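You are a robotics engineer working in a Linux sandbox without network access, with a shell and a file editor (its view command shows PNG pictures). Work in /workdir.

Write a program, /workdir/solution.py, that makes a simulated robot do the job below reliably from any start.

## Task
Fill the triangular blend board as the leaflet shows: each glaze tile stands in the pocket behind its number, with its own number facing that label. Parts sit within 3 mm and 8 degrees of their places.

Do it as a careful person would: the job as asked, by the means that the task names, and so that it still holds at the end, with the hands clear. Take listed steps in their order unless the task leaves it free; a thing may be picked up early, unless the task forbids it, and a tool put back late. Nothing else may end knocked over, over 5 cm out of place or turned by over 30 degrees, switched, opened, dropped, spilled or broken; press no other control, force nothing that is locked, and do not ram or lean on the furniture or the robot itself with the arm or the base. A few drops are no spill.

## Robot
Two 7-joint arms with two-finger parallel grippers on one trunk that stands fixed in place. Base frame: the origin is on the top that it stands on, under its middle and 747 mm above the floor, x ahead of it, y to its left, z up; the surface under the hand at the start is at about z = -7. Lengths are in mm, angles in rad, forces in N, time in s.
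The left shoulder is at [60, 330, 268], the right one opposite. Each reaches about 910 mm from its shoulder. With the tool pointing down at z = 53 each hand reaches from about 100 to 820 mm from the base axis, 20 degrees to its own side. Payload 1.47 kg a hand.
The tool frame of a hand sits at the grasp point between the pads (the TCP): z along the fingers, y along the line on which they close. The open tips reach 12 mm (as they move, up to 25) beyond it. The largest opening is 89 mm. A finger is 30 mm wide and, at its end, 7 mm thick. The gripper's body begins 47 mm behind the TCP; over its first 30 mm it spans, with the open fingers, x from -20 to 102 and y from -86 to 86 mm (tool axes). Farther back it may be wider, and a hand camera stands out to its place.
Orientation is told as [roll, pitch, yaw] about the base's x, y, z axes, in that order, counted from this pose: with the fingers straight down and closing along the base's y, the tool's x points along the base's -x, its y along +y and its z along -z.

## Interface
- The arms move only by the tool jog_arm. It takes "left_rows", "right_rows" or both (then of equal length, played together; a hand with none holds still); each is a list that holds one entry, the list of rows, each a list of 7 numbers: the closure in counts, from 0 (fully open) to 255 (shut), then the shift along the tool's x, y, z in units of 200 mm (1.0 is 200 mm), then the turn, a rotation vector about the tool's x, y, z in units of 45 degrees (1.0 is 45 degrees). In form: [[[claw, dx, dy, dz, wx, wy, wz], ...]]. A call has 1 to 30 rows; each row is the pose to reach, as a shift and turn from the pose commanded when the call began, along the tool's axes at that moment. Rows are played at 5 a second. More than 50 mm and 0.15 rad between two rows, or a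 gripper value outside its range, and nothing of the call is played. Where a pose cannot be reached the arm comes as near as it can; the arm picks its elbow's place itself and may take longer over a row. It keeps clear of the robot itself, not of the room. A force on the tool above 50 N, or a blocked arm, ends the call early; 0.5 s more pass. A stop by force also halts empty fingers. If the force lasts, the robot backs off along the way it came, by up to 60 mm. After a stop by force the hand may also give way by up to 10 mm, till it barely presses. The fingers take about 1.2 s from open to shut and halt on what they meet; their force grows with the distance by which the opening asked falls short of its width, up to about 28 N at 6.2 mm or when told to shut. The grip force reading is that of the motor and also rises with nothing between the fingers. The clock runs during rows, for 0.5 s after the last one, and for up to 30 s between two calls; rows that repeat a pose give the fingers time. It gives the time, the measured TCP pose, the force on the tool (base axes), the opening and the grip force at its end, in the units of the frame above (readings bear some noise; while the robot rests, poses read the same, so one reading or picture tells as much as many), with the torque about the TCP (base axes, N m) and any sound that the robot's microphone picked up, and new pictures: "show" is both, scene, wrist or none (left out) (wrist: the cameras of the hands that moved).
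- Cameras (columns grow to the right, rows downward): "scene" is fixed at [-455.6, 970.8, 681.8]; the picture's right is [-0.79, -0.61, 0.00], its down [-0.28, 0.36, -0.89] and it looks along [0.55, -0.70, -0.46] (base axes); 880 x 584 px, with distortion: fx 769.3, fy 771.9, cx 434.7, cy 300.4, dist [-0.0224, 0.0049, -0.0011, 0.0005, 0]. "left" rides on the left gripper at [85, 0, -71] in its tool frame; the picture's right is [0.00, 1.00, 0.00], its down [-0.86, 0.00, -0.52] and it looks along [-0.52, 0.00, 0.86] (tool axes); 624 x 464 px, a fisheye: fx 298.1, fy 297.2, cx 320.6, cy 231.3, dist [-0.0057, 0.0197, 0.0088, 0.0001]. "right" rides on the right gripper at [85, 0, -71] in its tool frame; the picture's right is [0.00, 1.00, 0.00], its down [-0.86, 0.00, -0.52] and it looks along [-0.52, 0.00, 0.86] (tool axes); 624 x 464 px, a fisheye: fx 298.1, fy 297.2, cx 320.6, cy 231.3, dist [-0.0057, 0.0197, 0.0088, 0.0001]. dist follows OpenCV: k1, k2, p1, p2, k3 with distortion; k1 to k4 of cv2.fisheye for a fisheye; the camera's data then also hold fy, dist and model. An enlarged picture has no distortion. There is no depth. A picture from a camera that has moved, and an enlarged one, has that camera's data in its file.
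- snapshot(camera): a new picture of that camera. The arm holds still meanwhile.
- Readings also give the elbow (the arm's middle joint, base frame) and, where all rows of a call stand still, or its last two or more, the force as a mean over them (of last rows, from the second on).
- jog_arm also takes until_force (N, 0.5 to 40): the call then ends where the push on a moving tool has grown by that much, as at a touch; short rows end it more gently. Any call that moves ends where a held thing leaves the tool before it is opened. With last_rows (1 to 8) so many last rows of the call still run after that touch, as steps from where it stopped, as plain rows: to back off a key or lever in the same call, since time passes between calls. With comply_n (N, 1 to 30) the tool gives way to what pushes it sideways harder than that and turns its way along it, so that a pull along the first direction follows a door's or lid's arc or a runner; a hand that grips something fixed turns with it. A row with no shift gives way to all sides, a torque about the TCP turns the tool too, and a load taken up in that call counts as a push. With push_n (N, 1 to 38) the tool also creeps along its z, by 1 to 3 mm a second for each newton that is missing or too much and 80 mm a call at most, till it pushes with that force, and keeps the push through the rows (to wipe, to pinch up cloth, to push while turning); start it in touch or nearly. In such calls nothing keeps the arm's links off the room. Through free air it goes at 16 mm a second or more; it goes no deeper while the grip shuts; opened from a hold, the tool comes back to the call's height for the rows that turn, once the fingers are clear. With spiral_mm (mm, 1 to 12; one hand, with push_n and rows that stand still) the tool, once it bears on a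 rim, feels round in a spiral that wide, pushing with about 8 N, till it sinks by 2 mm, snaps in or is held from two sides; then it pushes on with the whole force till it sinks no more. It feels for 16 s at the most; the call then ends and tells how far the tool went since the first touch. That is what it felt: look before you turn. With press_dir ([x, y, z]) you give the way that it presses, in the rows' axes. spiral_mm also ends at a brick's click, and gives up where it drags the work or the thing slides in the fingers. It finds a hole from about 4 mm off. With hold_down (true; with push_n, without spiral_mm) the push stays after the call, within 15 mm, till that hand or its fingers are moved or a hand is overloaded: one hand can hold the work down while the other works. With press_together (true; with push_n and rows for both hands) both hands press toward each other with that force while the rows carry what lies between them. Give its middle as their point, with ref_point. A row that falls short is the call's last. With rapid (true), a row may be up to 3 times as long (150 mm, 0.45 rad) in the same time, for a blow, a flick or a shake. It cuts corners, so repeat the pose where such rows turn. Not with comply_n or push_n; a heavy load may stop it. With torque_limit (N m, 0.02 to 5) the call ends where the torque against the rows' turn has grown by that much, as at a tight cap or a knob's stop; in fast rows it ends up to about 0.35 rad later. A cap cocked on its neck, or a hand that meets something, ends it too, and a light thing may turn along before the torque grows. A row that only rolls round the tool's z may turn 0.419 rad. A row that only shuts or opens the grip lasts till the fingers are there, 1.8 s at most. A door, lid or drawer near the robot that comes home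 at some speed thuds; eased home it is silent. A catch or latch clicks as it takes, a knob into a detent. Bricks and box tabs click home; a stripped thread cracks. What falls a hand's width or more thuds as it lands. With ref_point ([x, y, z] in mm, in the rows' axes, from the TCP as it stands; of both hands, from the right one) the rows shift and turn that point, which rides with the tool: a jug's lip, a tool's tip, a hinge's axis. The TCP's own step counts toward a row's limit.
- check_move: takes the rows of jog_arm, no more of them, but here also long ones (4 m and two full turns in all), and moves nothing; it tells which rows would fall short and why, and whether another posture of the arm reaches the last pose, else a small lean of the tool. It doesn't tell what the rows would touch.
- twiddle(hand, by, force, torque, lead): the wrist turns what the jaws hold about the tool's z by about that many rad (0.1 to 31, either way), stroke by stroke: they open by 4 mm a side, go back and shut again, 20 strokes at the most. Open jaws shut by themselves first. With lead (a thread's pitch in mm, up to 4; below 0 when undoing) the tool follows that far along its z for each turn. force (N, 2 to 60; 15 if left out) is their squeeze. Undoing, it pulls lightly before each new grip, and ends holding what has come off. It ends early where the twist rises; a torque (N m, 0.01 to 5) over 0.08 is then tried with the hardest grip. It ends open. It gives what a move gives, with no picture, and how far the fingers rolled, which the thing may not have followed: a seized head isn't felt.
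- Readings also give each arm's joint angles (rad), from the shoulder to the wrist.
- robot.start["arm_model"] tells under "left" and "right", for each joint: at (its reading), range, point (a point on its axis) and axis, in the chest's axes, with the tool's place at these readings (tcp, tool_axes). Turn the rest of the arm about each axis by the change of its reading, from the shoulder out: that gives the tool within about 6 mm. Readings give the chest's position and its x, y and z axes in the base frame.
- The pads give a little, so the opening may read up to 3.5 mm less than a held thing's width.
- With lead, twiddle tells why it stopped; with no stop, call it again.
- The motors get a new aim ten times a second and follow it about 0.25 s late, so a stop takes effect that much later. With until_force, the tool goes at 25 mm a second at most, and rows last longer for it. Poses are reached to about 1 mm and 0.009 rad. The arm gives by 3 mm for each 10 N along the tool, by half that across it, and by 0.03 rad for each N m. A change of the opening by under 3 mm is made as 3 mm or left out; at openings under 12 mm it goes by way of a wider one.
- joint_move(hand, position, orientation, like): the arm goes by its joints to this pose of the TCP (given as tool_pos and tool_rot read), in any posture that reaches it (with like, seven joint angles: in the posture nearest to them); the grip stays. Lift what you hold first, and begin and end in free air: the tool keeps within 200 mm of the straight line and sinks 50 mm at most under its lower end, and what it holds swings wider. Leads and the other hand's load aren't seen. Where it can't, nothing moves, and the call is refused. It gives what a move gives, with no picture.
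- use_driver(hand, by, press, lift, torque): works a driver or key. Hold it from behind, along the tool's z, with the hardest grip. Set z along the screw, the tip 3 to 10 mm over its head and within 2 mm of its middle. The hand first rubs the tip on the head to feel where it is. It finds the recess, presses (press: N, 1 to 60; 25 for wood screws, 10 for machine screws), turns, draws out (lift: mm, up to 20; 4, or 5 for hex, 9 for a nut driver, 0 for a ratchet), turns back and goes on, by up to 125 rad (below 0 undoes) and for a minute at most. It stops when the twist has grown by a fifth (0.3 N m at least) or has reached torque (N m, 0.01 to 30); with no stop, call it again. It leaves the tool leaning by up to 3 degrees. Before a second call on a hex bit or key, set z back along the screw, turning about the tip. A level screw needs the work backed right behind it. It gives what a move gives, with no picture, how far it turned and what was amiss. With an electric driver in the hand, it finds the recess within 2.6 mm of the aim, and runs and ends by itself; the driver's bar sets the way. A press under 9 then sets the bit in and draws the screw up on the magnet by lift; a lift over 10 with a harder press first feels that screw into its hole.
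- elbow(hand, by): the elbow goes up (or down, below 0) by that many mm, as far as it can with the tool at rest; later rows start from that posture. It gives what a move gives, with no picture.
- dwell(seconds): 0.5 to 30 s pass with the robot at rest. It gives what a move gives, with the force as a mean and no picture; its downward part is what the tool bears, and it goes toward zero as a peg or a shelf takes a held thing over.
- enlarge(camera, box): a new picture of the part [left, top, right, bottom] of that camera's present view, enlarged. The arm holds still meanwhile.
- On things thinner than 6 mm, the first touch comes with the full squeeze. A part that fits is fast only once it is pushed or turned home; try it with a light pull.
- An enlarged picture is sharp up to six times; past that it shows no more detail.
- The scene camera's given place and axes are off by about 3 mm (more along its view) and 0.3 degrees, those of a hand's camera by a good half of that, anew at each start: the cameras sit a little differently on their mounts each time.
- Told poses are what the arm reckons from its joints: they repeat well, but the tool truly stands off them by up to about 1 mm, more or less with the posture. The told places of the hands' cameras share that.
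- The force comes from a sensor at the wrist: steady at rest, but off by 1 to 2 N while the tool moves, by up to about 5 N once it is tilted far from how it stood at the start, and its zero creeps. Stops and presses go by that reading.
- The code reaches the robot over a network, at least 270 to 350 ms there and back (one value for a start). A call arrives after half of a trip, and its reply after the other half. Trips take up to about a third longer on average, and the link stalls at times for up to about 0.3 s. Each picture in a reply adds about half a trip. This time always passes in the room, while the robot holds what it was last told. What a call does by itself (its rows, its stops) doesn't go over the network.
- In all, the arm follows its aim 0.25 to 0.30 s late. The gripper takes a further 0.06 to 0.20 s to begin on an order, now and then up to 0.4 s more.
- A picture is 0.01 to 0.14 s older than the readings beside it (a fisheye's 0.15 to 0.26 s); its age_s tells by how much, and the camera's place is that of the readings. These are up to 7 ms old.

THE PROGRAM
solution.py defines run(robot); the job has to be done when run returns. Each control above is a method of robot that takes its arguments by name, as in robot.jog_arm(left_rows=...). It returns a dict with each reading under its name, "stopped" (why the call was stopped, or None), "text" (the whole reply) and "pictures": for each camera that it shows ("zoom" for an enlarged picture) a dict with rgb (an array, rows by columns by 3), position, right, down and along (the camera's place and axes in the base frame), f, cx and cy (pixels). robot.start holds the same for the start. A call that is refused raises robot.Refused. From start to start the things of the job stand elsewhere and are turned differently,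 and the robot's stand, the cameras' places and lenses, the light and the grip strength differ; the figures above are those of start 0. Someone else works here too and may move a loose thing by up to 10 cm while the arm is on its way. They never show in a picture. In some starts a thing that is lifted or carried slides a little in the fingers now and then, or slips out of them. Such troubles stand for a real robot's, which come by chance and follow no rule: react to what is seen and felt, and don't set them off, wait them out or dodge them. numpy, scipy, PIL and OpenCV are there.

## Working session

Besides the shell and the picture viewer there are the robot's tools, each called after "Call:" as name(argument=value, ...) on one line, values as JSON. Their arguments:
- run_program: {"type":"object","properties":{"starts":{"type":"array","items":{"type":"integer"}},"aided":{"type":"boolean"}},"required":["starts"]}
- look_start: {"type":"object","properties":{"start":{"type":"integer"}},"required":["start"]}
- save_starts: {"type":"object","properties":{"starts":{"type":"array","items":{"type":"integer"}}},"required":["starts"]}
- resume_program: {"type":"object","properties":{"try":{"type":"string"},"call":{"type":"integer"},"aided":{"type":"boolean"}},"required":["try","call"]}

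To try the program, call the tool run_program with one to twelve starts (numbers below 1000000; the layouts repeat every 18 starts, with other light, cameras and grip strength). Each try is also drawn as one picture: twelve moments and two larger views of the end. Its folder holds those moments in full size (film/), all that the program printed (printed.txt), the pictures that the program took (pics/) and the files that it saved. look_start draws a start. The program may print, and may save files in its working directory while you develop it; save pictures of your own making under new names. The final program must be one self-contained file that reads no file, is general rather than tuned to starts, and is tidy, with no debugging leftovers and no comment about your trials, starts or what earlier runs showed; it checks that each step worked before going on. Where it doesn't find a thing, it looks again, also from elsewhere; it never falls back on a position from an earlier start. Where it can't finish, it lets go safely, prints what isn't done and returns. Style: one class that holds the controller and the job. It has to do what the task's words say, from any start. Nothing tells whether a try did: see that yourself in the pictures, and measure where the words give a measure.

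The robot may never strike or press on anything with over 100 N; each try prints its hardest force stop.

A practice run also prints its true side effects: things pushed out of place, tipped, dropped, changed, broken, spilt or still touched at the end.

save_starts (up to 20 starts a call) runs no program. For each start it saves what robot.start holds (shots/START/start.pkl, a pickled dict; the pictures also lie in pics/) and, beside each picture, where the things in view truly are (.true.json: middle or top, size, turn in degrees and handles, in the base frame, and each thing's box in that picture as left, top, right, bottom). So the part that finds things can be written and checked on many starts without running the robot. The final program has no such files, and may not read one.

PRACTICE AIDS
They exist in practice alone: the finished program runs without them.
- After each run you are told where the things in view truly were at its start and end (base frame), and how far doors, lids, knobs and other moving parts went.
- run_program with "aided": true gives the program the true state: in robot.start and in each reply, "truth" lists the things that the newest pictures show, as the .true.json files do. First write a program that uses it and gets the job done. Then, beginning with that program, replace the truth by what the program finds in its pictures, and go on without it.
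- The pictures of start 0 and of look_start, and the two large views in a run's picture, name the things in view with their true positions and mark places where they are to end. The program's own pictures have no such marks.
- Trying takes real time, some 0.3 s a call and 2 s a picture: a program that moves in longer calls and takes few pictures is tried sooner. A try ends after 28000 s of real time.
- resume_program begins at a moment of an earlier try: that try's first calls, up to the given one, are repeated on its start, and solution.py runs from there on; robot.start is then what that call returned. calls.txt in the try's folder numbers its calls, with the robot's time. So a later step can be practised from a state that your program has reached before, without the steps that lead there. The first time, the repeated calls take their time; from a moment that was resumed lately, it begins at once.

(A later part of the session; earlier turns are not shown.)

Call:
run_program(starts=[0,2,4,6,8,12], aided=true)

```text
start 0: the program ran to its end; ended at 4364 s after 1696 calls; force stops 0; side effects: none; picture: runs/033_start0/film.png
truly, at the start (base frame, mm): number one tile middle [321.0, 283.0, 24.0], turned -89.0 degrees; number two tile middle [58.0, -190.0, 24.0], turned -64.0 degrees; number three tile middle [373.0, 230.0, 24.0], turned -72.0 degrees; number four tile middle [148.0, -166.0, 24.0], turned -55.0 degrees; number five tile middle [272.0, 361.0, 24.0], turned -67.0 degrees; number six tile middle [398.0, -157.0, 24.0], turned -109.0 degrees; number seven tile middle [240.0, 308.0, 24.0], turned 70.0 degrees; number eight tile middle [454.0, 270.0, 24.0], turned -118.0 degrees; number nine tile middle [459.0, 346.0,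 23.0], turned -179.0 degrees; number ten tile middle [249.0, -212.0, 23.0], turned -75.0 degrees; number eleven tile middle [346.0, -254.0, 24.0], turned -56.0 degrees; number twelve tile middle [308.0, 458.0, 24.0], turned -92.0 degrees; number thirteen tile middle [242.0, 457.0, 24.0], turned -67.0 degrees; number fourteen tile middle [216.0, -307.0, 24.0], turned -84.0 degrees; number fifteen tile middle [336.0, -183.0, 24.0], turned -121.0 degrees; blend board middle [334.0, 49.0, 8.0], turned -96.0 degrees
truly, at the end (base frame, mm): number one tile middle [444.0, 36.0, 47.0], turned -96.0 degrees; number two tile middle [395.0, 74.0, 47.0], turned -96.0 degrees; number three tile middle [388.0, 12.0, 47.0], turned -96.0 degrees; number four tile middle [142.0, -272.0, 9.0], turned 41.0 degrees; number five tile middle [338.0, 48.0, 47.0], turned -96.0 degrees; number six tile middle [331.0, -12.0, 47.0], turned -96.0 degrees; number seven tile middle [295.0, 146.0, 47.0], turned -96.0 degrees; number eight tile middle [288.0, 85.0, 47.0], turned -97.0 degrees; number nine tile middle [281.0, 25.0, 47.0], turned -96.0 degrees; number ten tile middle [275.0, -36.0, 47.0], turned -96.0 degrees; number eleven tile middle [245.0, 182.0, 48.0], turned -97.0 degrees; number twelve tile middle [238.0, 122.0, 47.0], turned -97.0 degrees; number thirteen tile middle [231.0, 61.0, 47.0], turned -96.0 degrees; number fourteen tile middle [224.0, 0.0, 47.0], turned -96.0 degrees; number fifteen tile middle [217.0, -60.0, 48.0], turned -96.0 degrees; blend board middle [334.0, 49.0, 8.0], turned -96.0 degrees
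A tile has slipped out of the fingers.
A tile has slipped out of the fingers.
A tile has slipped out of the fingers.
A tile has slipped out of the fingers.
A tile has slipped out of the fingers.
A tile has slipped out of the fingers.
A tile has slipped out of the fingers.
Not done: tiles [4] are not in their pockets.

start 2: the program ran to its end; ended at 3167 s after 1456 calls; force stops 0; side effects: none; picture: runs/033_start2/film.png
truly, at the start (base frame, mm): number one tile middle [367.0, 283.0, 18.0], turned -86.0 degrees; number two tile middle [158.0, -209.0, 18.0], turned -56.0 degrees; number three tile middle [416.0, 248.0, 18.0], turned -97.0 degrees; number four tile middle [224.0, -200.0, 19.0], turned -50.0 degrees; number five tile middle [245.0, 352.0, 19.0], turned -84.0 degrees; number six tile middle [414.0, -133.0, 19.0], turned -99.0 degrees; number seven tile middle [313.0, 319.0, 18.0], turned -103.0 degrees; number eight tile middle [476.0, 303.0, 18.0], turned -126.0 degrees; number nine tile middle [385.0, 360.0, 18.0], turned -129.0 degrees; number ten tile middle [451.0, -261.0, 18.0], turned -163.0 degrees; number eleven tile middle [517.0, -198.0, 19.0], turned -59.0 degrees; number twelve tile middle [217.0, 417.0, 18.0], turned -84.0 degrees; number thirteen tile middle [364.0, 444.0, 18.0], turned 58.0 degrees; number fourteen tile middle [293.0, -234.0, 19.0], turned -158.0 degrees; number fifteen tile middle [364.0, -193.0, 19.0], turned -88.0 degrees; blend board middle [383.0, 57.0, 4.0], turned -92.0 degrees
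truly, at the end (base frame, mm): number one tile middle [484.0, 48.0, 39.0], turned -90.0 degrees; number two tile middle [434.0, 76.0, 39.0], turned -91.0 degrees; number three tile middle [435.0, 21.0, 39.0], turned -90.0 degrees; number four tile middle [386.0, 104.0, 40.0], turned -90.0 degrees; number five tile middle [386.0, 48.0, 40.0], turned -90.0 degrees; number six tile middle [386.0, -7.0, 40.0], turned -90.0 degrees; number seven tile middle [338.0, 131.0, 39.0], turned -91.0 degrees; number eight tile middle [338.0, 76.0, 39.0], turned -91.0 degrees; number nine tile middle [336.0, 20.0, 39.0], turned -90.0 degrees; number ten tile middle [336.0, -35.0, 39.0], turned -90.0 degrees; number eleven tile middle [290.0, 160.0, 40.0], turned -90.0 degrees; number twelve tile middle [289.0, 104.0, 39.0], turned -92.0 degrees; number thirteen tile middle [289.0, 48.0, 39.0], turned -90.0 degrees; number fourteen tile middle [288.0, -6.0, 40.0], turned -90.0 degrees; number fifteen tile middle [288.0, -62.0, 40.0], turned -90.0 degrees; blend board middle [382.0, 48.0, 4.0], turned -90.0 degrees
A tile has slipped out of the fingers.
A tile has slipped out of the fingers.
A tile has slipped out of the fingers.
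A tile has slipped out of the fingers.
A tile has slipped out of the fingers.
A tile has slipped out of the fingers.
A tile has slipped out of the fingers.
All tiles are in their pockets.

start 4: the program ran to its end; ended at 2030 s after 1007 calls; force stops 0; side effects: none; picture: runs/033_start4/film.png
truly, at the start (base frame, mm): number one tile middle [338.0, 466.0, 26.0], turned -85.0 degrees; number two tile middle [135.0, -177.0, 26.0], turned -66.0 degrees; number three tile middle [378.0, 409.0, 26.0], turned -95.0 degrees; number four tile middle [174.0, 86.0, 26.0], turned -99.0 degrees; number five tile middle [319.0, 547.0, 26.0], turned -86.0 degrees; number six tile middle [503.0, 2.0, 26.0], turned -96.0 degrees; number seven tile middle [218.0, 319.0, 26.0], turned -134.0 degrees; number eight tile middle [497.0, 453.0, 26.0], turned -119.0 degrees; number nine tile middle [427.0, 475.0, 26.0], turned 29.0 degrees; number ten tile middle [206.0, -82.0, 26.0], turned -124.0 degrees; number eleven tile middle [398.0, -82.0, 27.0], turned -93.0 degrees; number twelve tile middle [327.0, 614.0, 26.0], turned 27.0 degrees; number thirteen tile middle [280.0, 443.0, 26.0], turned 18.0 degrees; number fourteen tile middle [330.0, -3.0, 26.0], turned -96.0 degrees; number fifteen tile middle [387.0, -24.0, 27.0], turned -87.0 degrees; blend board middle [388.0, 204.0, 12.0], turned -94.0 degrees
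truly, at the end (base frame, mm): number one tile middle [489.0, 196.0, 47.0], turned -94.0 degrees; number two tile middle [443.0, 228.0, 47.0], turned -94.0 degrees; number three tile middle [439.0, 171.0, 47.0], turned -94.0 degrees; number four tile middle [395.0, 259.0, 47.0], turned -94.0 degrees; number five tile middle [392.0, 203.0, 48.0], turned -95.0 degrees; number six tile middle [387.0, 147.0, 48.0], turned -94.0 degrees; number seven tile middle [349.0, 290.0, 47.0], turned -94.0 degrees; number eight tile middle [344.0, 234.0, 47.0], turned -93.0 degrees; number nine tile middle [341.0, 179.0, 47.0], turned -95.0 degrees; number ten tile middle [337.0, 123.0, 47.0], turned -94.0 degrees; number eleven tile middle [302.0, 321.0, 48.0], turned -94.0 degrees; number twelve tile middle [298.0, 266.0, 47.0], turned -94.0 degrees; number thirteen tile middle [293.0, 210.0, 47.0], turned -94.0 degrees; number fourteen tile middle [290.0, 155.0, 47.0], turned -94.0 degrees; number fifteen tile middle [285.0, 99.0, 48.0], turned -94.0 degrees; blend board middle [388.0, 204.0, 12.0], turned -94.0 degrees
A tile has slipped out of the fingers.
A tile has slipped out of the fingers.
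A tile has slipped out of the fingers.
A tile has slipped out of the fingers.
A tile has slipped out of the fingers.
A tile has slipped out of the fingers.
A tile has slipped out of the fingers.
A tile has slipped out of the fingers.
A tile has slipped out of the fingers.
All tiles are in their pockets.

start 6: the program ran to its end; ended at 1978 s after 968 calls; force stops 0; side effects: none; picture: runs/033_start6/film.png
truly, at the start (base frame, mm): number one tile middle [331.0, 6.0, 21.0], turned -131.0 degrees; number two tile middle [245.0, -547.0, 21.0], turned -50.0 degrees; number three tile middle [389.0, -37.0, 21.0], turned -87.0 degrees; number four tile middle [171.0, -440.0, 21.0], turned -80.0 degrees; number five tile middle [151.0, -39.0, 21.0], turned -80.0 degrees; number six tile middle [491.0, -317.0, 21.0], turned -87.0 degrees; number seven tile middle [333.0, 61.0, 21.0], turned 105.0 degrees; number eight tile middle [456.0, 41.0, 21.0], turned -10.0 degrees; number nine tile middle [200.0, 79.0, 20.0], turned 47.0 degrees; number ten tile middle [446.0, -502.0, 20.0], turned -85.0 degrees; number eleven tile middle [385.0, -496.0, 21.0], turned -98.0 degrees; number twelve tile middle [271.0, 89.0, 21.0], turned -120.0 degrees; number thirteen tile middle [231.0, 148.0, 21.0], turned -85.0 degrees; number fourteen tile middle [136.0, -532.0, 21.0], turned -125.0 degrees; number fifteen tile middle [228.0, -432.0, 21.0], turned -95.0 degrees; blend board middle [353.0, -223.0, 6.0], turned -89.0 degrees
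truly, at the end (base frame, mm): number one tile middle [454.0, -220.0, 42.0], turned -89.0 degrees; number two tile middle [406.0, -194.0, 42.0], turned -89.0 degrees; number three tile middle [406.0, -250.0, 42.0], turned -89.0 degrees; number four tile middle [356.0, -167.0, 42.0], turned -89.0 degrees; number five tile middle [357.0, -223.0, 42.0], turned -88.0 degrees; number six tile middle [358.0, -279.0, 42.0], turned -89.0 degrees; number seven tile middle [306.0, -141.0, 42.0], turned -88.0 degrees; number eight tile middle [307.0, -196.0, 42.0], turned -89.0 degrees; number nine tile middle [309.0, -252.0, 41.0], turned -89.0 degrees; number ten tile middle [310.0, -308.0, 41.0], turned -89.0 degrees; number eleven tile middle [256.0, -113.0, 42.0], turned -89.0 degrees; number twelve tile middle [258.0, -169.0, 42.0], turned -89.0 degrees; number thirteen tile middle [258.0, -225.0, 42.0], turned -89.0 degrees; number fourteen tile middle [260.0, -281.0, 42.0], turned -88.0 degrees; number fifteen tile middle [262.0, -337.0, 42.0], turned -89.0 degrees; blend board middle [353.0, -223.0, 6.0], turned -89.0 degrees
A tile has slipped out of the fingers.
A tile has slipped out of the fingers.
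A tile has slipped out of the fingers.
A tile has slipped out of the fingers.
A tile has slipped out of the fingers.
A tile has slipped out of the fingers.
A tile has slipped out of the fingers.
All tiles are in their pockets.

start 8: the program ran to its end; ended at 2189 s after 1092 calls; force stops 0; side effects: none; picture: runs/033_start8/film.png
truly, at the start (base frame, mm): number one tile middle [380.0, 469.0, 29.0], turned 135.0 degrees; number two tile middle [289.0, -184.0, 29.0], turned -91.0 degrees; number three tile middle [475.0, 432.0, 29.0], turned -76.0 degrees; number four tile middle [165.0, 66.0, 29.0], turned -96.0 degrees; number five tile middle [195.0, 400.0, 29.0], turned 24.0 degrees; number six tile middle [409.0, 16.0, 29.0], turned -88.0 degrees; number seven tile middle [251.0, 485.0, 29.0], turned -85.0 degrees; number eight tile middle [530.0, 424.0, 29.0], turned -62.0 degrees; number nine tile middle [445.0, 495.0, 28.0], turned 79.0 degrees; number ten tile middle [260.0, -80.0, 28.0], turned -151.0 degrees; number eleven tile middle [388.0, -54.0, 29.0], turned 3.0 degrees; number twelve tile middle [181.0, 586.0, 29.0], turned -78.0 degrees; number thirteen tile middle [421.0, 564.0, 29.0], turned -129.0 degrees; number fourteen tile middle [181.0, -108.0, 29.0], turned -121.0 degrees; number fifteen tile middle [273.0, -5.0, 29.0], turned -122.0 degrees; blend board middle [385.0, 210.0, 14.0], turned -94.0 degrees
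truly, at the end (base frame, mm): number one tile middle [493.0, 201.0, 51.0], turned -94.0 degrees; number two tile middle [442.0, 235.0, 51.0], turned -94.0 degrees; number three tile middle [438.0, 176.0, 51.0], turned -95.0 degrees; number four tile middle [393.0, 269.0, 52.0], turned -94.0 degrees; number five tile middle [388.0, 209.0, 52.0], turned -94.0 degrees; number six tile middle [384.0, 151.0, 52.0], turned -94.0 degrees; number seven tile middle [343.0, 302.0, 51.0], turned -94.0 degrees; number eight tile middle [338.0, 243.0, 51.0], turned -94.0 degrees; number nine tile middle [334.0, 184.0, 51.0], turned -94.0 degrees; number ten tile middle [330.0, 125.0, 51.0], turned -94.0 degrees; number eleven tile middle [293.0, 336.0, 52.0], turned -94.0 degrees; number twelve tile middle [288.0, 277.0, 51.0], turned -95.0 degrees; number thirteen tile middle [284.0, 217.0, 51.0], turned -94.0 degrees; number fourteen tile middle [280.0, 158.0, 52.0], turned -94.0 degrees; number fifteen tile middle [275.0, 99.0, 52.0], turned -94.0 degrees; blend board middle [385.0, 210.0, 13.0], turned -94.0 degrees
A tile has slipped out of the fingers.
A tile has slipped out of the fingers.
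A tile has slipped out of the fingers.
A tile has slipped out of the fingers.
A tile has slipped out of the fingers.
A tile has slipped out of the fingers.
A tile has slipped out of the fingers.
A tile has slipped out of the fingers.
A tile has slipped out of the fingers.
All tiles are in their pockets.

start 12: the program ran to its end; ended at 2359 s after 1111 calls; force stops 0; side effects: none; picture: runs/033_start12/film.png
truly, at the start (base frame, mm): number one tile middle [326.0, 285.0, 27.0], turned 100.0 degrees; number two tile middle [203.0, -276.0, 27.0], turned -95.0 degrees; number three tile middle [482.0, 246.0, 27.0], turned -116.0 degrees; number four tile middle [129.0, -119.0, 27.0], turned -111.0 degrees; number five tile middle [226.0, 382.0, 28.0], turned -17.0 degrees; number six tile middle [396.0, -134.0, 28.0], turned -82.0 degrees; number seven tile middle [276.0, 298.0, 27.0], turned -80.0 degrees; number eight tile middle [411.0, 314.0, 27.0], turned -112.0 degrees; number nine tile middle [429.0, 372.0, 27.0], turned -94.0 degrees; number ten tile middle [345.0, -229.0, 27.0], turned -90.0 degrees; number eleven tile middle [477.0, -213.0, 28.0], turned 24.0 degrees; number twelve tile middle [156.0, 433.0, 27.0], turned -113.0 degrees; number thirteen tile middle [382.0, 410.0, 27.0], turned -111.0 degrees; number fourteen tile middle [223.0, -211.0, 27.0], turned -71.0 degrees; number fifteen tile middle [397.0, -197.0, 28.0], turned -106.0 degrees; leaflet middle [646.0, 24.0, 129.0], turned -86.0 degrees
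truly, at the end (base frame, mm): number one tile middle [482.0, 50.0, 49.0], turned -91.0 degrees; number two tile middle [431.0, 81.0, 49.0], turned -91.0 degrees; number three tile middle [430.0, 22.0, 49.0], turned -91.0 degrees; number four tile middle [381.0, 111.0, 50.0], turned -91.0 degrees; number five tile middle [380.0, 53.0, 50.0], turned -91.0 degrees; number six tile middle [378.0, -6.0, 50.0], turned -91.0 degrees; number seven tile middle [330.0, 141.0, 49.0], turned -91.0 degrees; number eight tile middle [329.0, 82.0, 49.0], turned -91.0 degrees; number nine tile middle [327.0, 24.0, 49.0], turned -92.0 degrees; number ten tile middle [326.0, -35.0, 49.0], turned -91.0 degrees; number eleven tile middle [280.0, 171.0, 50.0], turned -91.0 degrees; number twelve tile middle [278.0, 113.0, 49.0], turned -91.0 degrees; number thirteen tile middle [277.0, 54.0, 49.0], turned -91.0 degrees; number fourteen tile middle [275.0, -4.0, 50.0], turned -91.0 degrees; number fifteen tile middle [273.0, -61.0, 50.0], turned -91.0 degrees; blend board middle [376.0, 52.0, 12.0], turned -91.0 degrees
A tile has slipped out of the fingers.
A tile has slipped out of the fingers.
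A tile has slipped out of the fingers.
A tile has slipped out of the fingers.
A tile has slipped out of the fingers.
A tile has slipped out of the fingers.
A tile has slipped out of the fingers.
A tile has slipped out of the fingers.
A tile has slipped out of the fingers.
A tile has slipped out of the fingers.
A tile has slipped out of the fingers.
All tiles are in their pockets.
```

```bash
cd /workdir && ls && ls dev && cat dev/ev.sh dev/sum.sh dev/lg.sh && wc -l src/* && dev/sum.sh '033_*' 6
```

```text
dev
pics
runs
shots
solution.py
src
start0
armov.py
base.py
build.py
cam.py
cases.py
data.py
ev.sh
exp1.py
exp2.py
feas.py
final_v1.py
final_v2.py
final_v3.py
gather1.py
gather2.py
kin.py
lay.py
lg.sh
lib.py
m1.png
m2.png
mb2.py
mboard.py
meas.py
mont.py
mtile.py
res.py
show.py
sub.py
sum.sh
t1.py
t_101.py
t_120.py
t_board.py
t_col.py
t_drop.py
t_e2.py
t_edge.py
t_first.py
t_foot.py
t_foot2.py
t_hand.py
t_hand2.py
t_hand3.py
t_map.py
t_mask.py
t_mc.py
t_mc2.py
t_near3.py
t_one.py
t_plan.py
t_read.py
t_stray.py
t_tiles.py
t_tiles2.py
t_trk.py
t_trk2.py
t_va.py
truth.py
wrap.py
x_edge.py
x_foot.py
x_near.py
x_settle.py
#!/bin/bash
# ev.sh run [lines] [width]
for r in runs/$1; do echo "== $r"; grep -E "TEST|board again|stray|ROOM|NOT DONE|UNSEAT|DOUBT|STOP|REFUSED|END|plan .* False|Error|MOVED" $r/log.txt | sed -E 's/\.0([],) ])/\1/g; s/([0-9])\.[0-9]+([] ])/\1\2/g; s/ +/ /g; s/ t[0-9]+\]/]/; s/jog_arm stopped in //; s/; the commanded pose is now the measured one//' | uniq | cut -c1-${3:-140} | head -${2:-60}; done
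#!/bin/bash
for r in runs/$1; do L=$r/log.txt; echo "$r spirals $(grep -c ' spiral ' $L) tests $(grep -c TEST $L) dropped $(grep -c DROPPED $L) search $(grep -c SEARCH $L) detour $(grep -c detour $L) again $(grep -c 'board again' $L) $(grep calibrated $L | awk '{print "cal",$4,$5,$(NF-1),$NF}') minread $(grep ' read ' $L | awk '{print $4}' | sort -n | head -1) minaim $(grep -E '\] aim ' $L | awk '{print $4}' | sort -n | head -1) minver $(grep ' verify ' $L | awk '{print $4}' | sort -n | head -1) $(grep END $L | cut -d' ' -f4-)"; grep -E "stray \[\]|ROOM|NOT DONE|UNSEAT|DOUBT|STOP|REFUSED|Error|not it" $L | cut -c1-130 | head -${2:-8}; done
#!/bin/bash
# lg.sh run from_call to_call [width]
awk -v a=$2 -v b=$3 '{n=substr($1,2)+0; if(n>=a&&n<=b) print}' runs/$1/log.txt | sed -E 's/would fall short: row [0-9, ]+//; s/; (no clear|another|it does).*//' | cut -c1-${4:-170}
   16 src/00_head.py
   20 src/01_robot_const.py
   40 src/02_thing_const.py
   18 src/09_init.py
   38 src/10_geometry.py
  118 src/20_arms.py
  169 src/30_motion.py
   83 src/40_camera.py
  179 src/50_tracking.py
  106 src/55_board.py
   67 src/58_reading.py
  171 src/60_tiles.py
  181 src/70_planning.py
  401 src/80_job.py
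 1607 total
runs/033_start0 spirals 0 tests 7 dropped 7 search 11 detour 1 again 0 cal 8 14 15 0.82 minread 0.81 minaim 0.84 minver 0.88 cpu 2280.95 seated 14 BAD {4: [400.4, -161.1, -38.0, 137, 91]}
[157 t297] read 1.0 13 [0.98 0.83] not it
[161 t308] read 1.0 12 [0.96 0.83] not it
[201 t391] stray [] TRUE [('t4', [142.0, -272.0, 9.0], 91)]
[255 t511] stray [] TRUE [('t4', [142.0, -272.0, 9.0], 91)]
[271 t571] stray [] TRUE [('t4', [142.0, -272.0, 9.0], 91)]
[289 t648] stray [] TRUE [('t4', [142.0, -272.0, 9.0], 91)]
runs/033_start12 spirals 1 tests 7 dropped 11 search 11 detour 2 again 0 cal 8 14 15 0.83 minread 0.82 minaim 0.8 minver 0.86 cpu 629.43 seated 15 BAD {}
[249 t500] STOP jog_arm stopped in row 3 (left hand): the held thing left the tool; the commanded pose is now the measured one [14
[288 t578] STOP jog_arm stopped in row 3 (left hand): the held thing left the tool; the commanded pose is now the measured one [15
[928 t1954] STOP jog_arm stopped in row 4 (left hand): the held thing left the tool; the commanded pose is now the measured one [3
runs/033_start2 spirals 2 tests 7 dropped 7 search 11 detour 1 again 1 cal 8 14 15 0.84 minread 0.74 minaim 0.83 minver 0.88 cpu 1452.0 seated 15 BAD {}
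[290 t518] REFUSED joint_move it found no way there; nothing moved
[526 t1032] stray [] TRUE [('t7', [323.0, 203.0, 19.0], 56)]
[564 t1179] stray [] TRUE [('t7', [323.0, 203.0, 19.0], 56)]
[580 t1238] stray [] TRUE [('t7', [323.0, 203.0, 19.0], 56)]
[583 t1273] read 0.82 11 [0.97 0.75] not it
[592 t1289] read 1.0 8 [0.98 0.86] not it
runs/033_start4 spirals 1 tests 7 dropped 9 search 11 detour 0 again 0 cal 8 14 15 0.85 minread 0.81 minaim 0.83 minver 0.86 cpu 579.18 seated 15 BAD {}
[345 t633] ROOM 2 [443.18 228.79  21.09]
[353 t673] STOP jog_arm stopped in row 2 (left hand): the held thing left the tool; the commanded pose is now the measured one [44
[369 t702] stray [] TRUE [('t2', [473.0, 290.0, 7.0], 97), ('t7', [237.0, 264.0, 21.0], 130)]
[385 t762] stray [] TRUE [('t7', [237.0, 264.0, 21.0], 130)]
[930 t1868] STOP jog_arm stopped in row 3 (left hand): the held thing left the tool; the commanded pose is now the measured one [3
runs/033_start6 spirals 0 tests 7 dropped 7 search 8 detour 0 again 0 cal 8 14 15 0.84 minread 0.75 minaim 0.83 minver 0.86 cpu 442.86 seated 15 BAD {}
[705 t1407] stray [] TRUE [('t13', [303.0, 23.0, 2.0], 97)]
runs/033_start8 spirals 0 tests 6 dropped 9 search 10 detour 0 again 0 cal 8 14 15 0.83 minread 0.8 minaim 0.6 minver 0.85 cpu 345.33 seated 15 BAD {}
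[125 t237] STOP jog_arm stopped in row 3 (left hand): the held thing left the tool; the commanded pose is now the measured one [28
[432 t831] STOP jog_arm stopped in row 1 (left hand): the held thing left the tool; the commanded pose is now the measured one [25
[451 t865] stray [] TRUE [('t7', [205.0, 549.0, 19.0], 82)]
[880 t1762] STOP jog_arm stopped in row 3 (left hand): the held thing left the tool; the commanded pose is now the measured one [4
```

```bash
cd /workdir && cat src/00_head* src/01_* src/02_* src/09_* src/80_*
```

```text
"""Stands the fifteen glaze tiles in the pockets of the triangular blend board.

Lengths are in mm and poses are 4 x 4 matrices. Tile and board frames have x to the right of someone
who reads their numbers, y away from that reader and z up. Their measures are given for scale 1; the
true scale, the heights and all places are measured by the hand cameras.
"""
import itertools
from functools import partial
from types import SimpleNamespace as Record

import cv2
import numpy as np
from scipy import ndimage
from scipy.optimize import least_squares, linear_sum_assignment
from scipy.spatial.transform import Rotation

# The robot. LINKS and TRUNK are capsules (end, end, radius); LINKS are those of the right arm with all
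# joints at zero, counted from its shoulder, and the left arm is its mirror image. ROBOT_FEET and
# BASE_PLATES are boxes (middle, half size), and the grippers keep out of the spheres FOOT_BULGES.
HANDS = {"left": -1, "right": 1}
TOOL_DOWN = np.diag([-1.0, 1.0, -1.0, 1.0])
FULL_OPENING, HIGH_UP = 89.0, 360.0
LINKS = [
    (0, (0, 0, -250), (0, 0, -110), 48),
    (1, (0, 0, -110), (0, 0, 0), 48), (1, (0, 0, 0), (0, 45, 0), 48),
    (2, (0, 85, 0), (0, 80, 85), 46), (2, (0, 80, 85), (0, 0, 125), 46), (2, (0, 0, 125), (0, 0, 200), 46),
    (3, (0, 0, 200), (52, 0, 293), 45),
    (4, (52, -85, 293), (-20, -80, 365), 44), (4, (-20, -80, 365), (-25, 0, 385), 42),
    (4, (-25, 0, 385), (-25, 0, 460), 42),
    (5, (-25, 0, 460), (-25, -55, 550), 30), (5, (-25, -55, 550), (-25, -65, 635), 35),
    (6, (-25, -30, 635), (-25, 0, 635), 40), (6, (-25, 0, 635), (-101, 0, 635), 40),
    (6, (-101, 0, 635), (-101, 0, 735), 40)]
TRUNK = [((0, 0, 0), (0, 0, 15), 58), ((45, 0, 78), (-75, 0, 78), 34), ((0, 0, 90), (-200, 0, 820), 22)]
ROBOT_FEET = [((60, 330, 140), (43, 43, 150)), ((60, -330, 140), (43, 43, 150)), ((-2, 0, 72), (84, 33, 43))]
BASE_PLATES = [((56, 330, -20), (85, 65, 20)), ((56, -330, -20), (85, 65, 20))]
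FOOT_BULGES = np.array([(77, 330, 63), (77, -330, 63)]), np.array([64, 64])

# The board, counted from the middle of its top face at pocket 5. Rectangles are (left, near, right, far).
POCKETS = np.array([(58 * (i - row / 2), 102 - 51 * row, 0) for row in range(5) for i in range(row + 1)])
NUMBERS = range(1, len(POCKETS) + 1)
POCKET_RIM = (-16.65, -12.65, 16.65, 12.65)
NUMBER_FIELD = (-4.78, -28.05, 17.0, -14.9)
SWATCH_FIELD = (-17.0, -28.05, -4.78, -14.9)
BOARD_OUTLINE = np.array([(-180, -143.5), (180, -143.5), (180, -135), (25, 136.5), (-25, 136.5), (-180, -135)])
BOARD_HEIGHT, POCKET_DEPTH, LABEL_THICKNESS = 28.5, 6.6, 0.55

# A tile, counted from the middle of its sole: foot, stem and glazed slab as (middle, half size, edge radius).
TILE_PARTS = [((0, 0, 4), (16, 12, 4), 0.4), ((0, 0, 17), (15, 5.5, 9), 0.4), ((0, 0, 40), (15.45, 6.15, 18), 3.0)]
TILE_CORNERS = np.array([np.add(middle, np.multiply(half, signs)) for middle, half, _ in TILE_PARTS
                         for signs in itertools.product((-1, 1), repeat=3)])
TILE_HEIGHT, TILE_NUMBER = 58.0, np.array([0, -6.45, 47])
GLAZE_LINE = (-15, -5.5, 15, 5.5), 22.4
SLAB_POINTS = np.array([(x, 0, z) for x in (-11, -4, 4, 11) for z in (29, 36, 43, 50)])
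ON_FACE = 1.69
LEAFLET_LEAN = 0.47

# Ways to take a tile, the usual one first: the axis along which the fingers close, the height on the tile that they
# point at, how far short of that and aside the tool point stays, the width there and the room added on the way in.
GRIPS = [(1, 44, 8, 0, 12.3, 18), (0, 44, 8, 0, 31, 18), (1, 44, 20, 0, 12.3, 11), (0, 44, 20, 0, 31, 11),
         (1, 32, 14, 0, 12.3, 11), (0, 18, 16, 0, 31, 11), (1, 0, 16, 0, 24, 11), (2, 29, 8, 0, 58, 12),
         (2, 29, 8, 10, 58, 11), (2, 29, 8, -10, 58, 11)]

# How far a fitted tile may be off its first guess, along and about its axes.
STANDING = (10, 10, 0.3, 0.003, 0.003, 0.5)
IN_PLACE = (0.7, 0.7, 0.5, 0.01, 0.01, 0.02)
IN_FINGERS = (0.3, 1.5, 3, 0.002, 0.003, 0.002)
VIEW_SLACK = (1, 1, 1, 0.002, 0.002, 0.002)
ANY_WAY = (10, 10, 10, 0.3, 0.3, 0.3)

# Regions to look at: the middle and half size of the work area, points round a pocket, and six directions.
WHOLE_TABLE = (310, 0), (330, 700)
AROUND_POCKET = np.array([(50, 0, 7), (-50, 0, 7), (0, 40, 7), (0, -80, 7)])
STAR = np.vstack([np.eye(3), -np.eye(3)])

# How many looks and moves are spent on one tile before the others get their turn.
PATIENCE = 14
    """The controller of both arms, and the job."""

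    def __init__(self, robot):
        self.robot, self.readings = robot, robot.start
        self.arms = {hand: self.build_arm(hand) for hand in HANDS}
        self.trunk = np.vstack([self.beads(*capsule) for capsule in TRUNK])
        self.parking_angles = {hand: self.postures(hand, [self.parking_pose(hand)])[0][0] for hand in HANDS}
        self.opening = {hand: FULL_OPENING for hand in HANDS}
        self.mounts = {hand: np.eye(4) for hand in HANDS}
        self.lenses = {hand: np.linalg.inv(self.tool(hand)) @ self.camera_pose(robot.start["pictures"][hand])
                       for hand in HANDS}
        self.first_views = {hand: self.as_view(hand, robot.start["pictures"][hand]) for hand in HANDS}
        self.fine_ridges, self.coarse_ridges = self.tile_ridges(4), self.tile_ridges(12)
        self.working = None
        self.scale, self.table, self.board, self.leaflet = 1.0, 0.0, None, None
        self.figures, self.glazes = {}, {}
        self.loose, self.seated, self.mirages, self.held = [], set(), [], None

    # ---------------------------------------------------------------- keeping track of things

    def survey(self, hand, radius=360, height=270):
        """Wide views of the table all round the hand's shoulder."""
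        self.use(hand)
        views = []
        for bearing in (1.2, 0.75, 0.3, -0.15, -0.65, -1.1):
            if self.travel(hand, self.survey_pose(hand, bearing, radius, height)):
                views.append(self.wide_view(hand))
        return views

    def study_board(self, hand):
        """Close views of the whole board and of its tip from the front, and of its middle from both sides."""
        points = self.apply(self.board, self.label_points(NUMBER_FIELD, [(-0.8, -0.3), (1.2, -0.3), (0.2, 3.3)]))
        whole, tip, middle = (part.reshape(-1, 3) for part in (points, points[:6], points[3:9]))
        views = []
        for side, regions, distance in ((0, [whole, tip], 330), (1.5, [middle], 220), (-1.5, [middle], 220)):
            azimuth = self.yaw_of(self.board) - np.pi / 2 + side
            angles = [(azimuth + turn, elevation, distance + more, aside) for more in (0, 60)
                      for turn in (0, 0.4, -0.4) for elevation in (1.15, 1.3) for aside in (0, 0.5, -0.5)]
            if self.look_at(hand, regions[0], angles):
                views += [self.close_view(hand, region) for region in regions]
        return views

    def views_around(self, middle):
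        """Close views of a part of the table from up to four sides and from above."""
        middle, views = np.r_[middle, self.table + 30], {}
        points = middle + (50, 50, 0) * STAR
        points = points[self.box_distance(points, ROBOT_FEET) >= min(25, self.box_distance(middle, ROBOT_FEET))]
        for hand in sorted(HANDS, key=lambda hand: abs(np.hypot(*(middle - self.arms[hand].shoulder)[:2]) - 330)
                           - 100 * (hand == self.working)):
            self.opening[hand] = FULL_OPENING
            for azimuth, slope in ((1.0, 1.05), (2.4, 1.05), (1.7, 1.4), (-2.4, 1.05), (-1.0, 1.05)):
                angles = [(azimuth + turn, slope + steeper, distance, aside) for aside in (0, 0.5, -0.5, 1, -1)
                          for distance in (250, 320) for turn in (0, 0.4, -0.4) for steeper in (0, 0.16)]
                if azimuth not in views and self.look_at(hand, points, angles):
                    views[azimuth] = self.close_view(hand, middle + (160, 160, 0) * STAR)
            if len(views) > 3:
                break
        return list(views.values())

    def first_look(self):
        """Finds the board, the leaflet and the tiles, and calibrates the cameras on the board."""
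        hands = sorted(HANDS, key=lambda hand: abs(self.tool(hand)[1, 3]))
        for hand in hands[::-1]:
            self.rise(hand, HIGH_UP)
        if not self.swing(hands[1], self.parking_pose(hands[1])):
            self.park(hands[1])
        views = []
        for vantage in ((), (290, 330), (420, 220)):
            views += [view for hand in hands for view in self.survey(hand, *vantage)]
            sightings = self.agreeing((view, self.spot_board(view)) for view in views)
            if len(sightings) > 1:
                break
        else:
            raise RuntimeError("the board was not found")
        self.calibrate(sightings)
        self.leaflet = self.find_leaflet(views)
        closer = [view for hand in hands[::-1] for view in self.study_board(hand)]
        sightings = self.agreeing((view, self.sight_board(view, self.board)) for view in views + closer) or sightings
        self.learn_labels(sightings)
        self.calibrate(sightings)
        for view in views:
            view.pose = view.told @ self.mounts[view.hand]
        for pose, _ in self.standing_tiles(views, *WHOLE_TABLE)[:len(POCKETS)]:
            self.add_tile(self.turned_like(pose, self.board), self.glaze_of(views, pose))
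        self.note("calibrated", len(closer), len(sightings), self.board[:3, 3], self.scale, self.table, len(self.loose), _)

    def add_tile(self, pose, glaze, number=None, lost=False):
        self.loose.append(Record(pose=pose, glaze=glaze, number=number, lost=lost, failed=[], tries=0))
        return self.loose[-1]

    def unseat(self, number):
        self.seated.remove(number)
        return self.add_tile(self.pocket(number), self.glazes[number], number)

    def forget(self, tile):
        self.loose = [each for each in self.loose if each is not tile]

    def turned_like(self, pose, other):
        """The tile's pose, or the same with front and back swapped, whichever is more like the other pose."""
        return pose @ self.pose(yaw=np.pi * (np.trace(pose[:3, :2].T @ other[:3, :2]) < 0))

    def track_board(self, view, screens=()):
        """Follows the board where it has shifted by some millimetres; False if the view does not show it there."""
        seen = self.sight_board(view, self.board, (5, 5, 0.3, 0.002, 0.002, 0.01), screens, least=11)
        if seen is not None:
            self.board = self.pose(*seen[:2, 3], self.board[2, 3], self.yaw_of(seen))
        return seen is not None

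    def find_board_again(self):
        """Looks for the board all over the table, in case it was moved."""
        for hand in [self.working] + [self.other(self.working)] * (self.held is None):
            for view in self.survey(hand):
                seen = self.spot_board(view)
                if seen is not None:
                    self.note("board again", seen[:3, 3])
                    self.board = self.pose(*seen[:2, 3], self.board[2, 3], self.yaw_of(seen))
                    return

    def is_gone(self, views, pose):
        """Whether the views show that there is no tile at this pose."""
        slab = self.apply(pose, self.scale * SLAB_POINTS)
        watching = [view for view in views if self.trust(view, slab).min() > 0.5]
        self.dbg = round(float(self.fit_tile(watching, pose, IN_PLACE, (1.5, 1, 0.6), self.tile_poses())[1]), 2)
        return (len(watching) >= min(2, len(views)) > 0
                and self.fit_tile(watching, pose, IN_PLACE, (1.5, 1, 0.6), self.tile_poses())[1] < 0.5)

    def update_tiles(self, views, middle, half_size):
        """Notes which tiles the views no longer show in their places, and looks for them within a rectangle."""
        if any(self.track_board(view) for view in views):
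            for number in [each for each in self.seated if self.is_gone(views, self.pocket(each))]:
                self.note("UNSEATED", number)
                self.unseat(number).lost = True
        for tile in self.loose:
            tile.lost = tile.lost or self.is_gone(views, tile.pose)
        for tile in self.loose:
            pose = self.stray_tile(views, tile.glaze, middle, half_size) if tile.lost else None
            if pose is None:
                continue
            pose = self.turned_like(pose, self.board)
            if tile.number and self.alike(pose, self.pocket(tile.number), 2.5, 0.08):
                self.seated.add(tile.number)
                self.forget(tile)
            elif self.stands_on_table(pose):
                pose = self.turned_like(self.pose(*pose[:2, 3], self.table, self.yaw_of(pose)), tile.pose)
            tile.pose, tile.number, tile.lost = pose, None, False

    def search(self, tile):
        """Looks for a lost tile round where it last was, then all over the table; forgets it if it is nowhere."""
        self.note("SEARCH", tile.pose[:3, 3])
        self.update_tiles(self.views_around(tile.pose[:2, 3]), tile.pose[:2, 3], (170, 170))
        if tile.lost:
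            views = self.survey(self.working) + self.survey(self.other(self.working))
            for spot in self.glaze_spots([self.mark_glaze(view, tile.glaze) for view in views], *WHOLE_TABLE, 100)[:5]:
                if tile.lost:
                    self.update_tiles(self.views_around(spot[:2]), spot[:2], (130, 130))
        if tile.lost:
            self.forget(tile)
        return not tile.lost

    def likeliest(self, number):
        """The loose tile that was read as this number, else the unread one that its colour speaks for; or None."""
        known = {tile.number: tile for tile in self.loose}
        tiles = [tile for tile in self.loose if tile.number is None and tile.tries < PATIENCE]
        if number in known or not tiles:
            return known.get(number)
        numbers = [number] + [each for each in NUMBERS if each not in (number, *known, *self.seated)]
        costs = np.array([[min(self.colour_gap(tile.glaze, self.glazes[each]), 12) - 100 * (each == number)
                           for tile in tiles] for each in numbers])
        return tiles[linear_sum_assignment(costs)[1][0]]

    def inspect(self, tile, number):
        """Looks closely at a standing tile, from both sides if need be, to place it exactly and to read it."""
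        for _ in range(3):
            holds = self.direct_holds(tile, tile.pose, number) or self.lifting_holds(tile)
            hands = sorted(HANDS, key=lambda hand: not holds or hand != holds[0][0])
            points = self.apply(tile.pose, self.scale * np.array([(-9, -7, 41), (9, -7, 41), (0, -7, 54), (0, -12, 8)]))
            azimuths = self.yaw_of(tile.pose) - np.pi / 2 + np.roll((0.5, -0.5, 0, 0.9, -0.9), 1 - tile.tries)
            angles = [(azimuth, elevation, distance, aside) for aside in (0, 0.5, -0.5, 1, -1, 1.5, -1.5)
                      for distance in (190, 270) for azimuth in azimuths for elevation in (0.95, 1.12)]
            hand = next((hand for hand in hands if self.look_at(hand, points, angles, self.tile_poses(tile))), None)
            if hand is None:
                return
            view = self.close_view(hand, self.middle(tile.pose) + 45 * STAR)
            pose, support = self.fit_tile([view], tile.pose, STANDING, screens=self.tile_poses(tile))
            if support < 0.7:
                pose, support = max([(pose, support), *self.standing_tiles([view], tile.pose[:2, 3], (14, 14))],
                                    key=lambda each: each[1])
            if support < 0.55:
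                tile.lost = True
                return
            tile.pose, reading = self.read_face(view, self.pose(*pose[:2, 3], self.table, self.yaw_of(pose)))
            self.note("read", support, reading, self.dbg, "not it" * (reading not in (None, number)))
            if reading and reading not in self.seated:
                colours = [self.glazes[reading], tile.glaze, self.glaze_of([view], pose)]
                self.glazes[reading] = np.median(colours, axis=0)
                tile.number, tile.glaze = reading, self.glazes[reading]
                return
            tile.pose = tile.pose @ self.pose(yaw=np.pi)

    # ---------------------------------------------------------------- handling

    def holding(self):
        """Whether the tile that was taken is still between the fingers."""
        return bool(self.held) and -5 < self.readings[self.working + "_gripper_width"] - self.held.grip.width < 2.5

    def pick(self, hand, tile, grip):
        """Takes the tile and lifts it. False if it had moved, could not be reached or is not in the fingers."""
        self.use(hand)
        self.opening[hand], goal = grip.opening, tile.pose @ np.linalg.inv(grip.held)
        tile.failed.append((hand, goal))
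        if not self.travel(hand, self.drawn_back(goal, 48)):
            return False
        self.raise_elbow(hand)
        if not self.in_reach(hand, self.line(self.tool(hand), goal, 10)):
            return False
        tile.lost = True
        if self.stands_on_table(tile.pose):
            view = self.close_view(hand, self.middle(tile.pose) + 40 * STAR)
            pose, support = self.fit_tile([view], tile.pose, (3, 3, 0.1, 0.002, 0.002, 0.05), screens=self.tile_poses())
            self.note("pregrasp", support, (np.linalg.inv(tile.pose) @ pose)[:3, 3])
            if support < 0.55:
                return False
            goal = pose @ np.linalg.inv(grip.held)
        self.settle(hand, self.drawn_back(goal, 42))
        self.follow(hand, [goal], 10, until_force=5)
        if self.gap(self.tool(hand), goal)[0] < 5:
            self.set_opening(hand, 0)
        self.held = Record(tile=tile, grip=grip, pose=grip.held.copy())
        self.held.pose[::2, 3] += (np.linalg.inv(self.tool(hand)) @ goal)[::2, 3]
        self.note("grasp", self.readings[hand + "_gripper_width"], grip.width, self.readings[hand + "_ft_force"],
                  (np.linalg.inv(self.tool(hand)) @ goal)[:3, 3])  #~
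        if not self.holding():
            if self.readings[hand + "_gripper_width"] < 4:
                self.mirages.append(tile.pose)
            self.let_go(hand)
            return False
        tile.failed.pop()
        return self.rise(hand, self.safe_height()) and self.holding()

    def let_go(self, hand):
        self.set_opening(hand, self.held.grip.opening)
        self.held = None
        self.follow(hand, [self.drawn_back(self.tool(hand), 55)], 20)

    def lower(self, hand, by):
        """Sinks gently until the held tile bears on something."""
        self.follow(hand, [self.raised(self.tool(hand), -by)], max(2, by / 25), until_force=3)

    def put_down(self, hand, places):
        """Leaves the held tile at the first of these poses that can be reached and is free."""
        tile = self.held.tile
        for pose in places:
            goal = pose @ np.linalg.inv(self.held.pose)
            if self.holding() and self.travel(hand, self.raised(goal, 18)):
                self.lower(hand, 26)
                if self.holding() and self.gap(self.tool(hand), goal)[0] < 14:
                    if self.stands_on_table(pose) and not self.stands_on_table(tile.pose):
                        tile.tries = min(tile.tries, PATIENCE // 2)
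                    tile.pose, tile.lost = pose, False
                    self.let_go(hand)
                    return

    def aim(self, hand, number):
        """Sees the held tile and its pocket in one picture. Gives the tool pose that puts the one into the other,
        or None if the board is not there."""
        gripped = self.tool(hand) @ self.held.pose
        view = self.close_view(hand, np.vstack([self.apply(self.pocket(number), self.scale * AROUND_POCKET),
                                                self.apply(gripped, 1.1 * self.scale * TILE_CORNERS)]))
        fits = [self.fit([view], partial(self.tile_edges, on_table=False), gripped @ self.pose(z=-slid),
                         IN_FINGERS, (2.5, 2, 1.2, 0.8, 0.6)) for slid in (0, 4, 8, 12)]
        tile, _ = max([(gripped, 0.6), *fits], key=lambda each: each[1] - 0.01 * self.gap(each[0], gripped)[0])
        slide = self.pose(*(np.linalg.inv(gripped) @ tile)[:3, 3])
        self.note("aim", _, slide[:3, 3])
        return self.pocket(number) @ np.linalg.inv(self.held.pose @ slide) if self.track_board(view, [tile]) else None

    def seat(self, hand, number):
        """Carries the held tile to its pocket and lowers it in. One that catches on the rim is pushed lightly, then
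        felt round. False if it is lost or stays high above the pocket's floor."""
        goal, depth = self.pocket(number) @ np.linalg.inv(self.held.pose), POCKET_DEPTH * self.scale
        if not self.travel(hand, self.raised(goal, TILE_HEIGHT * self.scale + 12)):
            return False
        self.raise_elbow(hand)
        goal = self.aim(hand, number)
        if goal is None:
            self.find_board_again()
            return False
        if not (self.holding() and self.settle(hand, self.raised(goal, depth + 14))):
            return False
        closer = self.aim(hand, number)
        goal = goal if closer is None else closer
        self.settle(hand, self.raised(goal, depth + 7))
        self.lower(hand, depth + 13)
        self.note("down", (np.linalg.inv(goal @ self.held.pose) @ self.tool(hand) @ self.held.pose)[:3, 3], self.readings[hand + "_ft_force"])
        for feeling in ({}, {"spiral_mm": 3}):
            if self.holding() and depth / 2 < (self.tool(hand) - goal)[2, 3]:
                self.follow(hand, [self.tool(hand)] * 7, push_n=7, press_dir=(-goal[2, :3]).tolist(), **feeling)
                self.note("spiral" if feeling else "push", (np.linalg.inv(goal @ self.held.pose) @ self.tool(hand) @ self.held.pose)[:3, 3],
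                          self.gap(goal, self.tool(hand))[1], self.readings[hand + "_ft_force"], self.readings["stopped"])  #~
        return self.holding() and (self.tool(hand) - goal)[2, 3] < depth + 4

    def leave_seated(self, hand, number):
        """Lets go of the tile in its pocket and checks that it stands there."""
        self.forget(self.held.tile)
        self.seated.add(number)
        self.let_go(hand)
        pocket = self.pocket(number)
        view = self.close_view(hand, self.apply(pocket, self.scale * np.vstack([AROUND_POCKET, (0, 0, 75)])))
        if not self.track_board(view) or self.is_gone([view], self.pocket(number)):
            self.note("DOUBT", self.dbg)
            self.update_tiles(self.views_around(pocket[:2, 3]), pocket[:2, 3], (100, 100))
        self.note("verify", self.dbg if isinstance(self.dbg, float) else 0, (np.linalg.inv(pocket) @ self.pocket(number))[:3, 3])

    def move(self, tile, number, hand, grip, places):
        """Takes the tile into its pocket, or to one of the places if there are any."""
        self.note("plan", number, tile.number, not places, hand, *grip.name, tile.pose[:3, 3], tile.pose[2, 2], *[p[:3, 3] for p in places[:1]])
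        if self.pick(hand, tile, grip) and not places:
            if self.seat(hand, number) or (self.holding() and self.seat(hand, number)):
                self.leave_seated(hand, number)
            elif self.holding():
                tile.failed.append((hand, self.pocket(number) @ np.linalg.inv(grip.held)))
        if self.holding():
            self.put_down(hand, (places or self.resting_places(hand, tile, grip, np.eye(4)))[::5][:3] + [tile.pose])
        if self.held:
            tile.pose = self.tool(hand) @ self.held.pose
            self.empty_hand()

    def empty_hand(self):
        """Sets the tile that was taken down right below the hand, unless it is gone already."""
        if self.holding():
            self.note("SET DOWN HERE")
            self.lower(self.working, self.tool(self.working)[2, 3] - self.table)
            self.let_go(self.working)
        elif self.held:
            self.note("DROPPED", self.tool(self.working)[:3, 3])
            print("A tile has slipped out of the fingers.")
            self.held = None

    # ---------------------------------------------------------------- the job

    def next_tile(self, number):
        """The tile to work on: one that went missing or fell on the board, else the likeliest for the number."""
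        urgent = [tile for tile in self.loose
                  if tile.tries < PATIENCE and (tile.lost or self.board_distance(self.middle(tile.pose)) < 0)]
        return max(urgent, key=lambda tile: (tile.lost, tile.pose[2, 2])) if urgent else self.likeliest(number)

    def make_room(self, tile, number):
        """Moves away a tile that keeps the fingers from this one; if there is none, tries a tighter hold."""
        for pose in self.obstacles(tile)[:1]:
            for each in [each for each in self.seated if np.allclose(self.pocket(each), pose)]:
                self.unseat(each)
            tile = next(other for other in self.loose if np.allclose(other.pose, pose))
            number = tile.number or number
        self.note("ROOM", tile.number, tile.pose[:3, 3])
        lifts = self.lifting_holds(tile, least=-12)
        plan = self.plan_to_stand(tile, number, lifts) or self.plan_to_lay(tile, lifts)
        if plan:
            self.move(tile, number, *plan)

    def step(self, number):
        """Does the next thing that brings the tile with this number nearer to its pocket; False if nothing does."""
        tile = self.next_tile(number)
        if tile is None:
            missing = len(self.loose) + len(self.seated) < len(NUMBERS)
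            return missing and self.search(self.add_tile(self.pocket(number), self.glazes[number], lost=True))
        tile.tries += 1
        if tile.tries > PATIENCE:
            return False
        if not tile.lost and not tile.number and self.stands_on_table(tile.pose):
            self.inspect(tile, number)
        if tile.lost:
            self.search(tile)
        elif tile.number in (None, number) or not self.stands_on_table(tile.pose):
            plan = self.plan(tile, number)
            if plan:
                self.move(tile, number, *plan)
            else:
                self.make_room(tile, number)
        return True

    def fill_board(self):
        """Fills the pockets in the order of their numbers, passing over those for which nothing more can be done."""
        waiting = set(NUMBERS)
        for _ in range(5 * len(NUMBERS)):
            number = min(waiting - self.seated, default=None)
            if number and not self.step(number):
                self.note("NOT DONE", number)
                waiting.remove(number)

    def check_board(self):
        """Looks at the whole board; tiles that no longer stand in their pockets count as loose again."""
        views = self.views_around(self.board[:2, 3])
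        if not any(self.track_board(view) for view in views):
            self.find_board_again()
            views = self.views_around(self.board[:2, 3])
        self.update_tiles(views, self.board[:2, 3], (200, 200))

    def clear_hands(self):
        """Sets down whatever is still held and takes the working hand up and away from the things."""
        if self.working:
            self.empty_hand()
            self.rise(self.working, self.safe_height() + 60)

    def run(self):
        try:
            self.first_look()
            for afresh in (False, True, False, True):
                self.fill_board()
                self.check_board()
                if self.seated.issuperset(NUMBERS):
                    break
                self.mirages = []
                for tile in self.loose:
                    tile.tries, tile.failed = PATIENCE // 2, [] if afresh else tile.failed
        except (RuntimeError, self.robot.Refused) as reason:
            print("Stopped early:", reason)
        finally:
            self.clear_hands()
        missing = [number for number in NUMBERS if number not in self.seated]
        print(f"Not done: tiles {missing} are not in their pockets." if missing else "All tiles are in their pockets.")
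```

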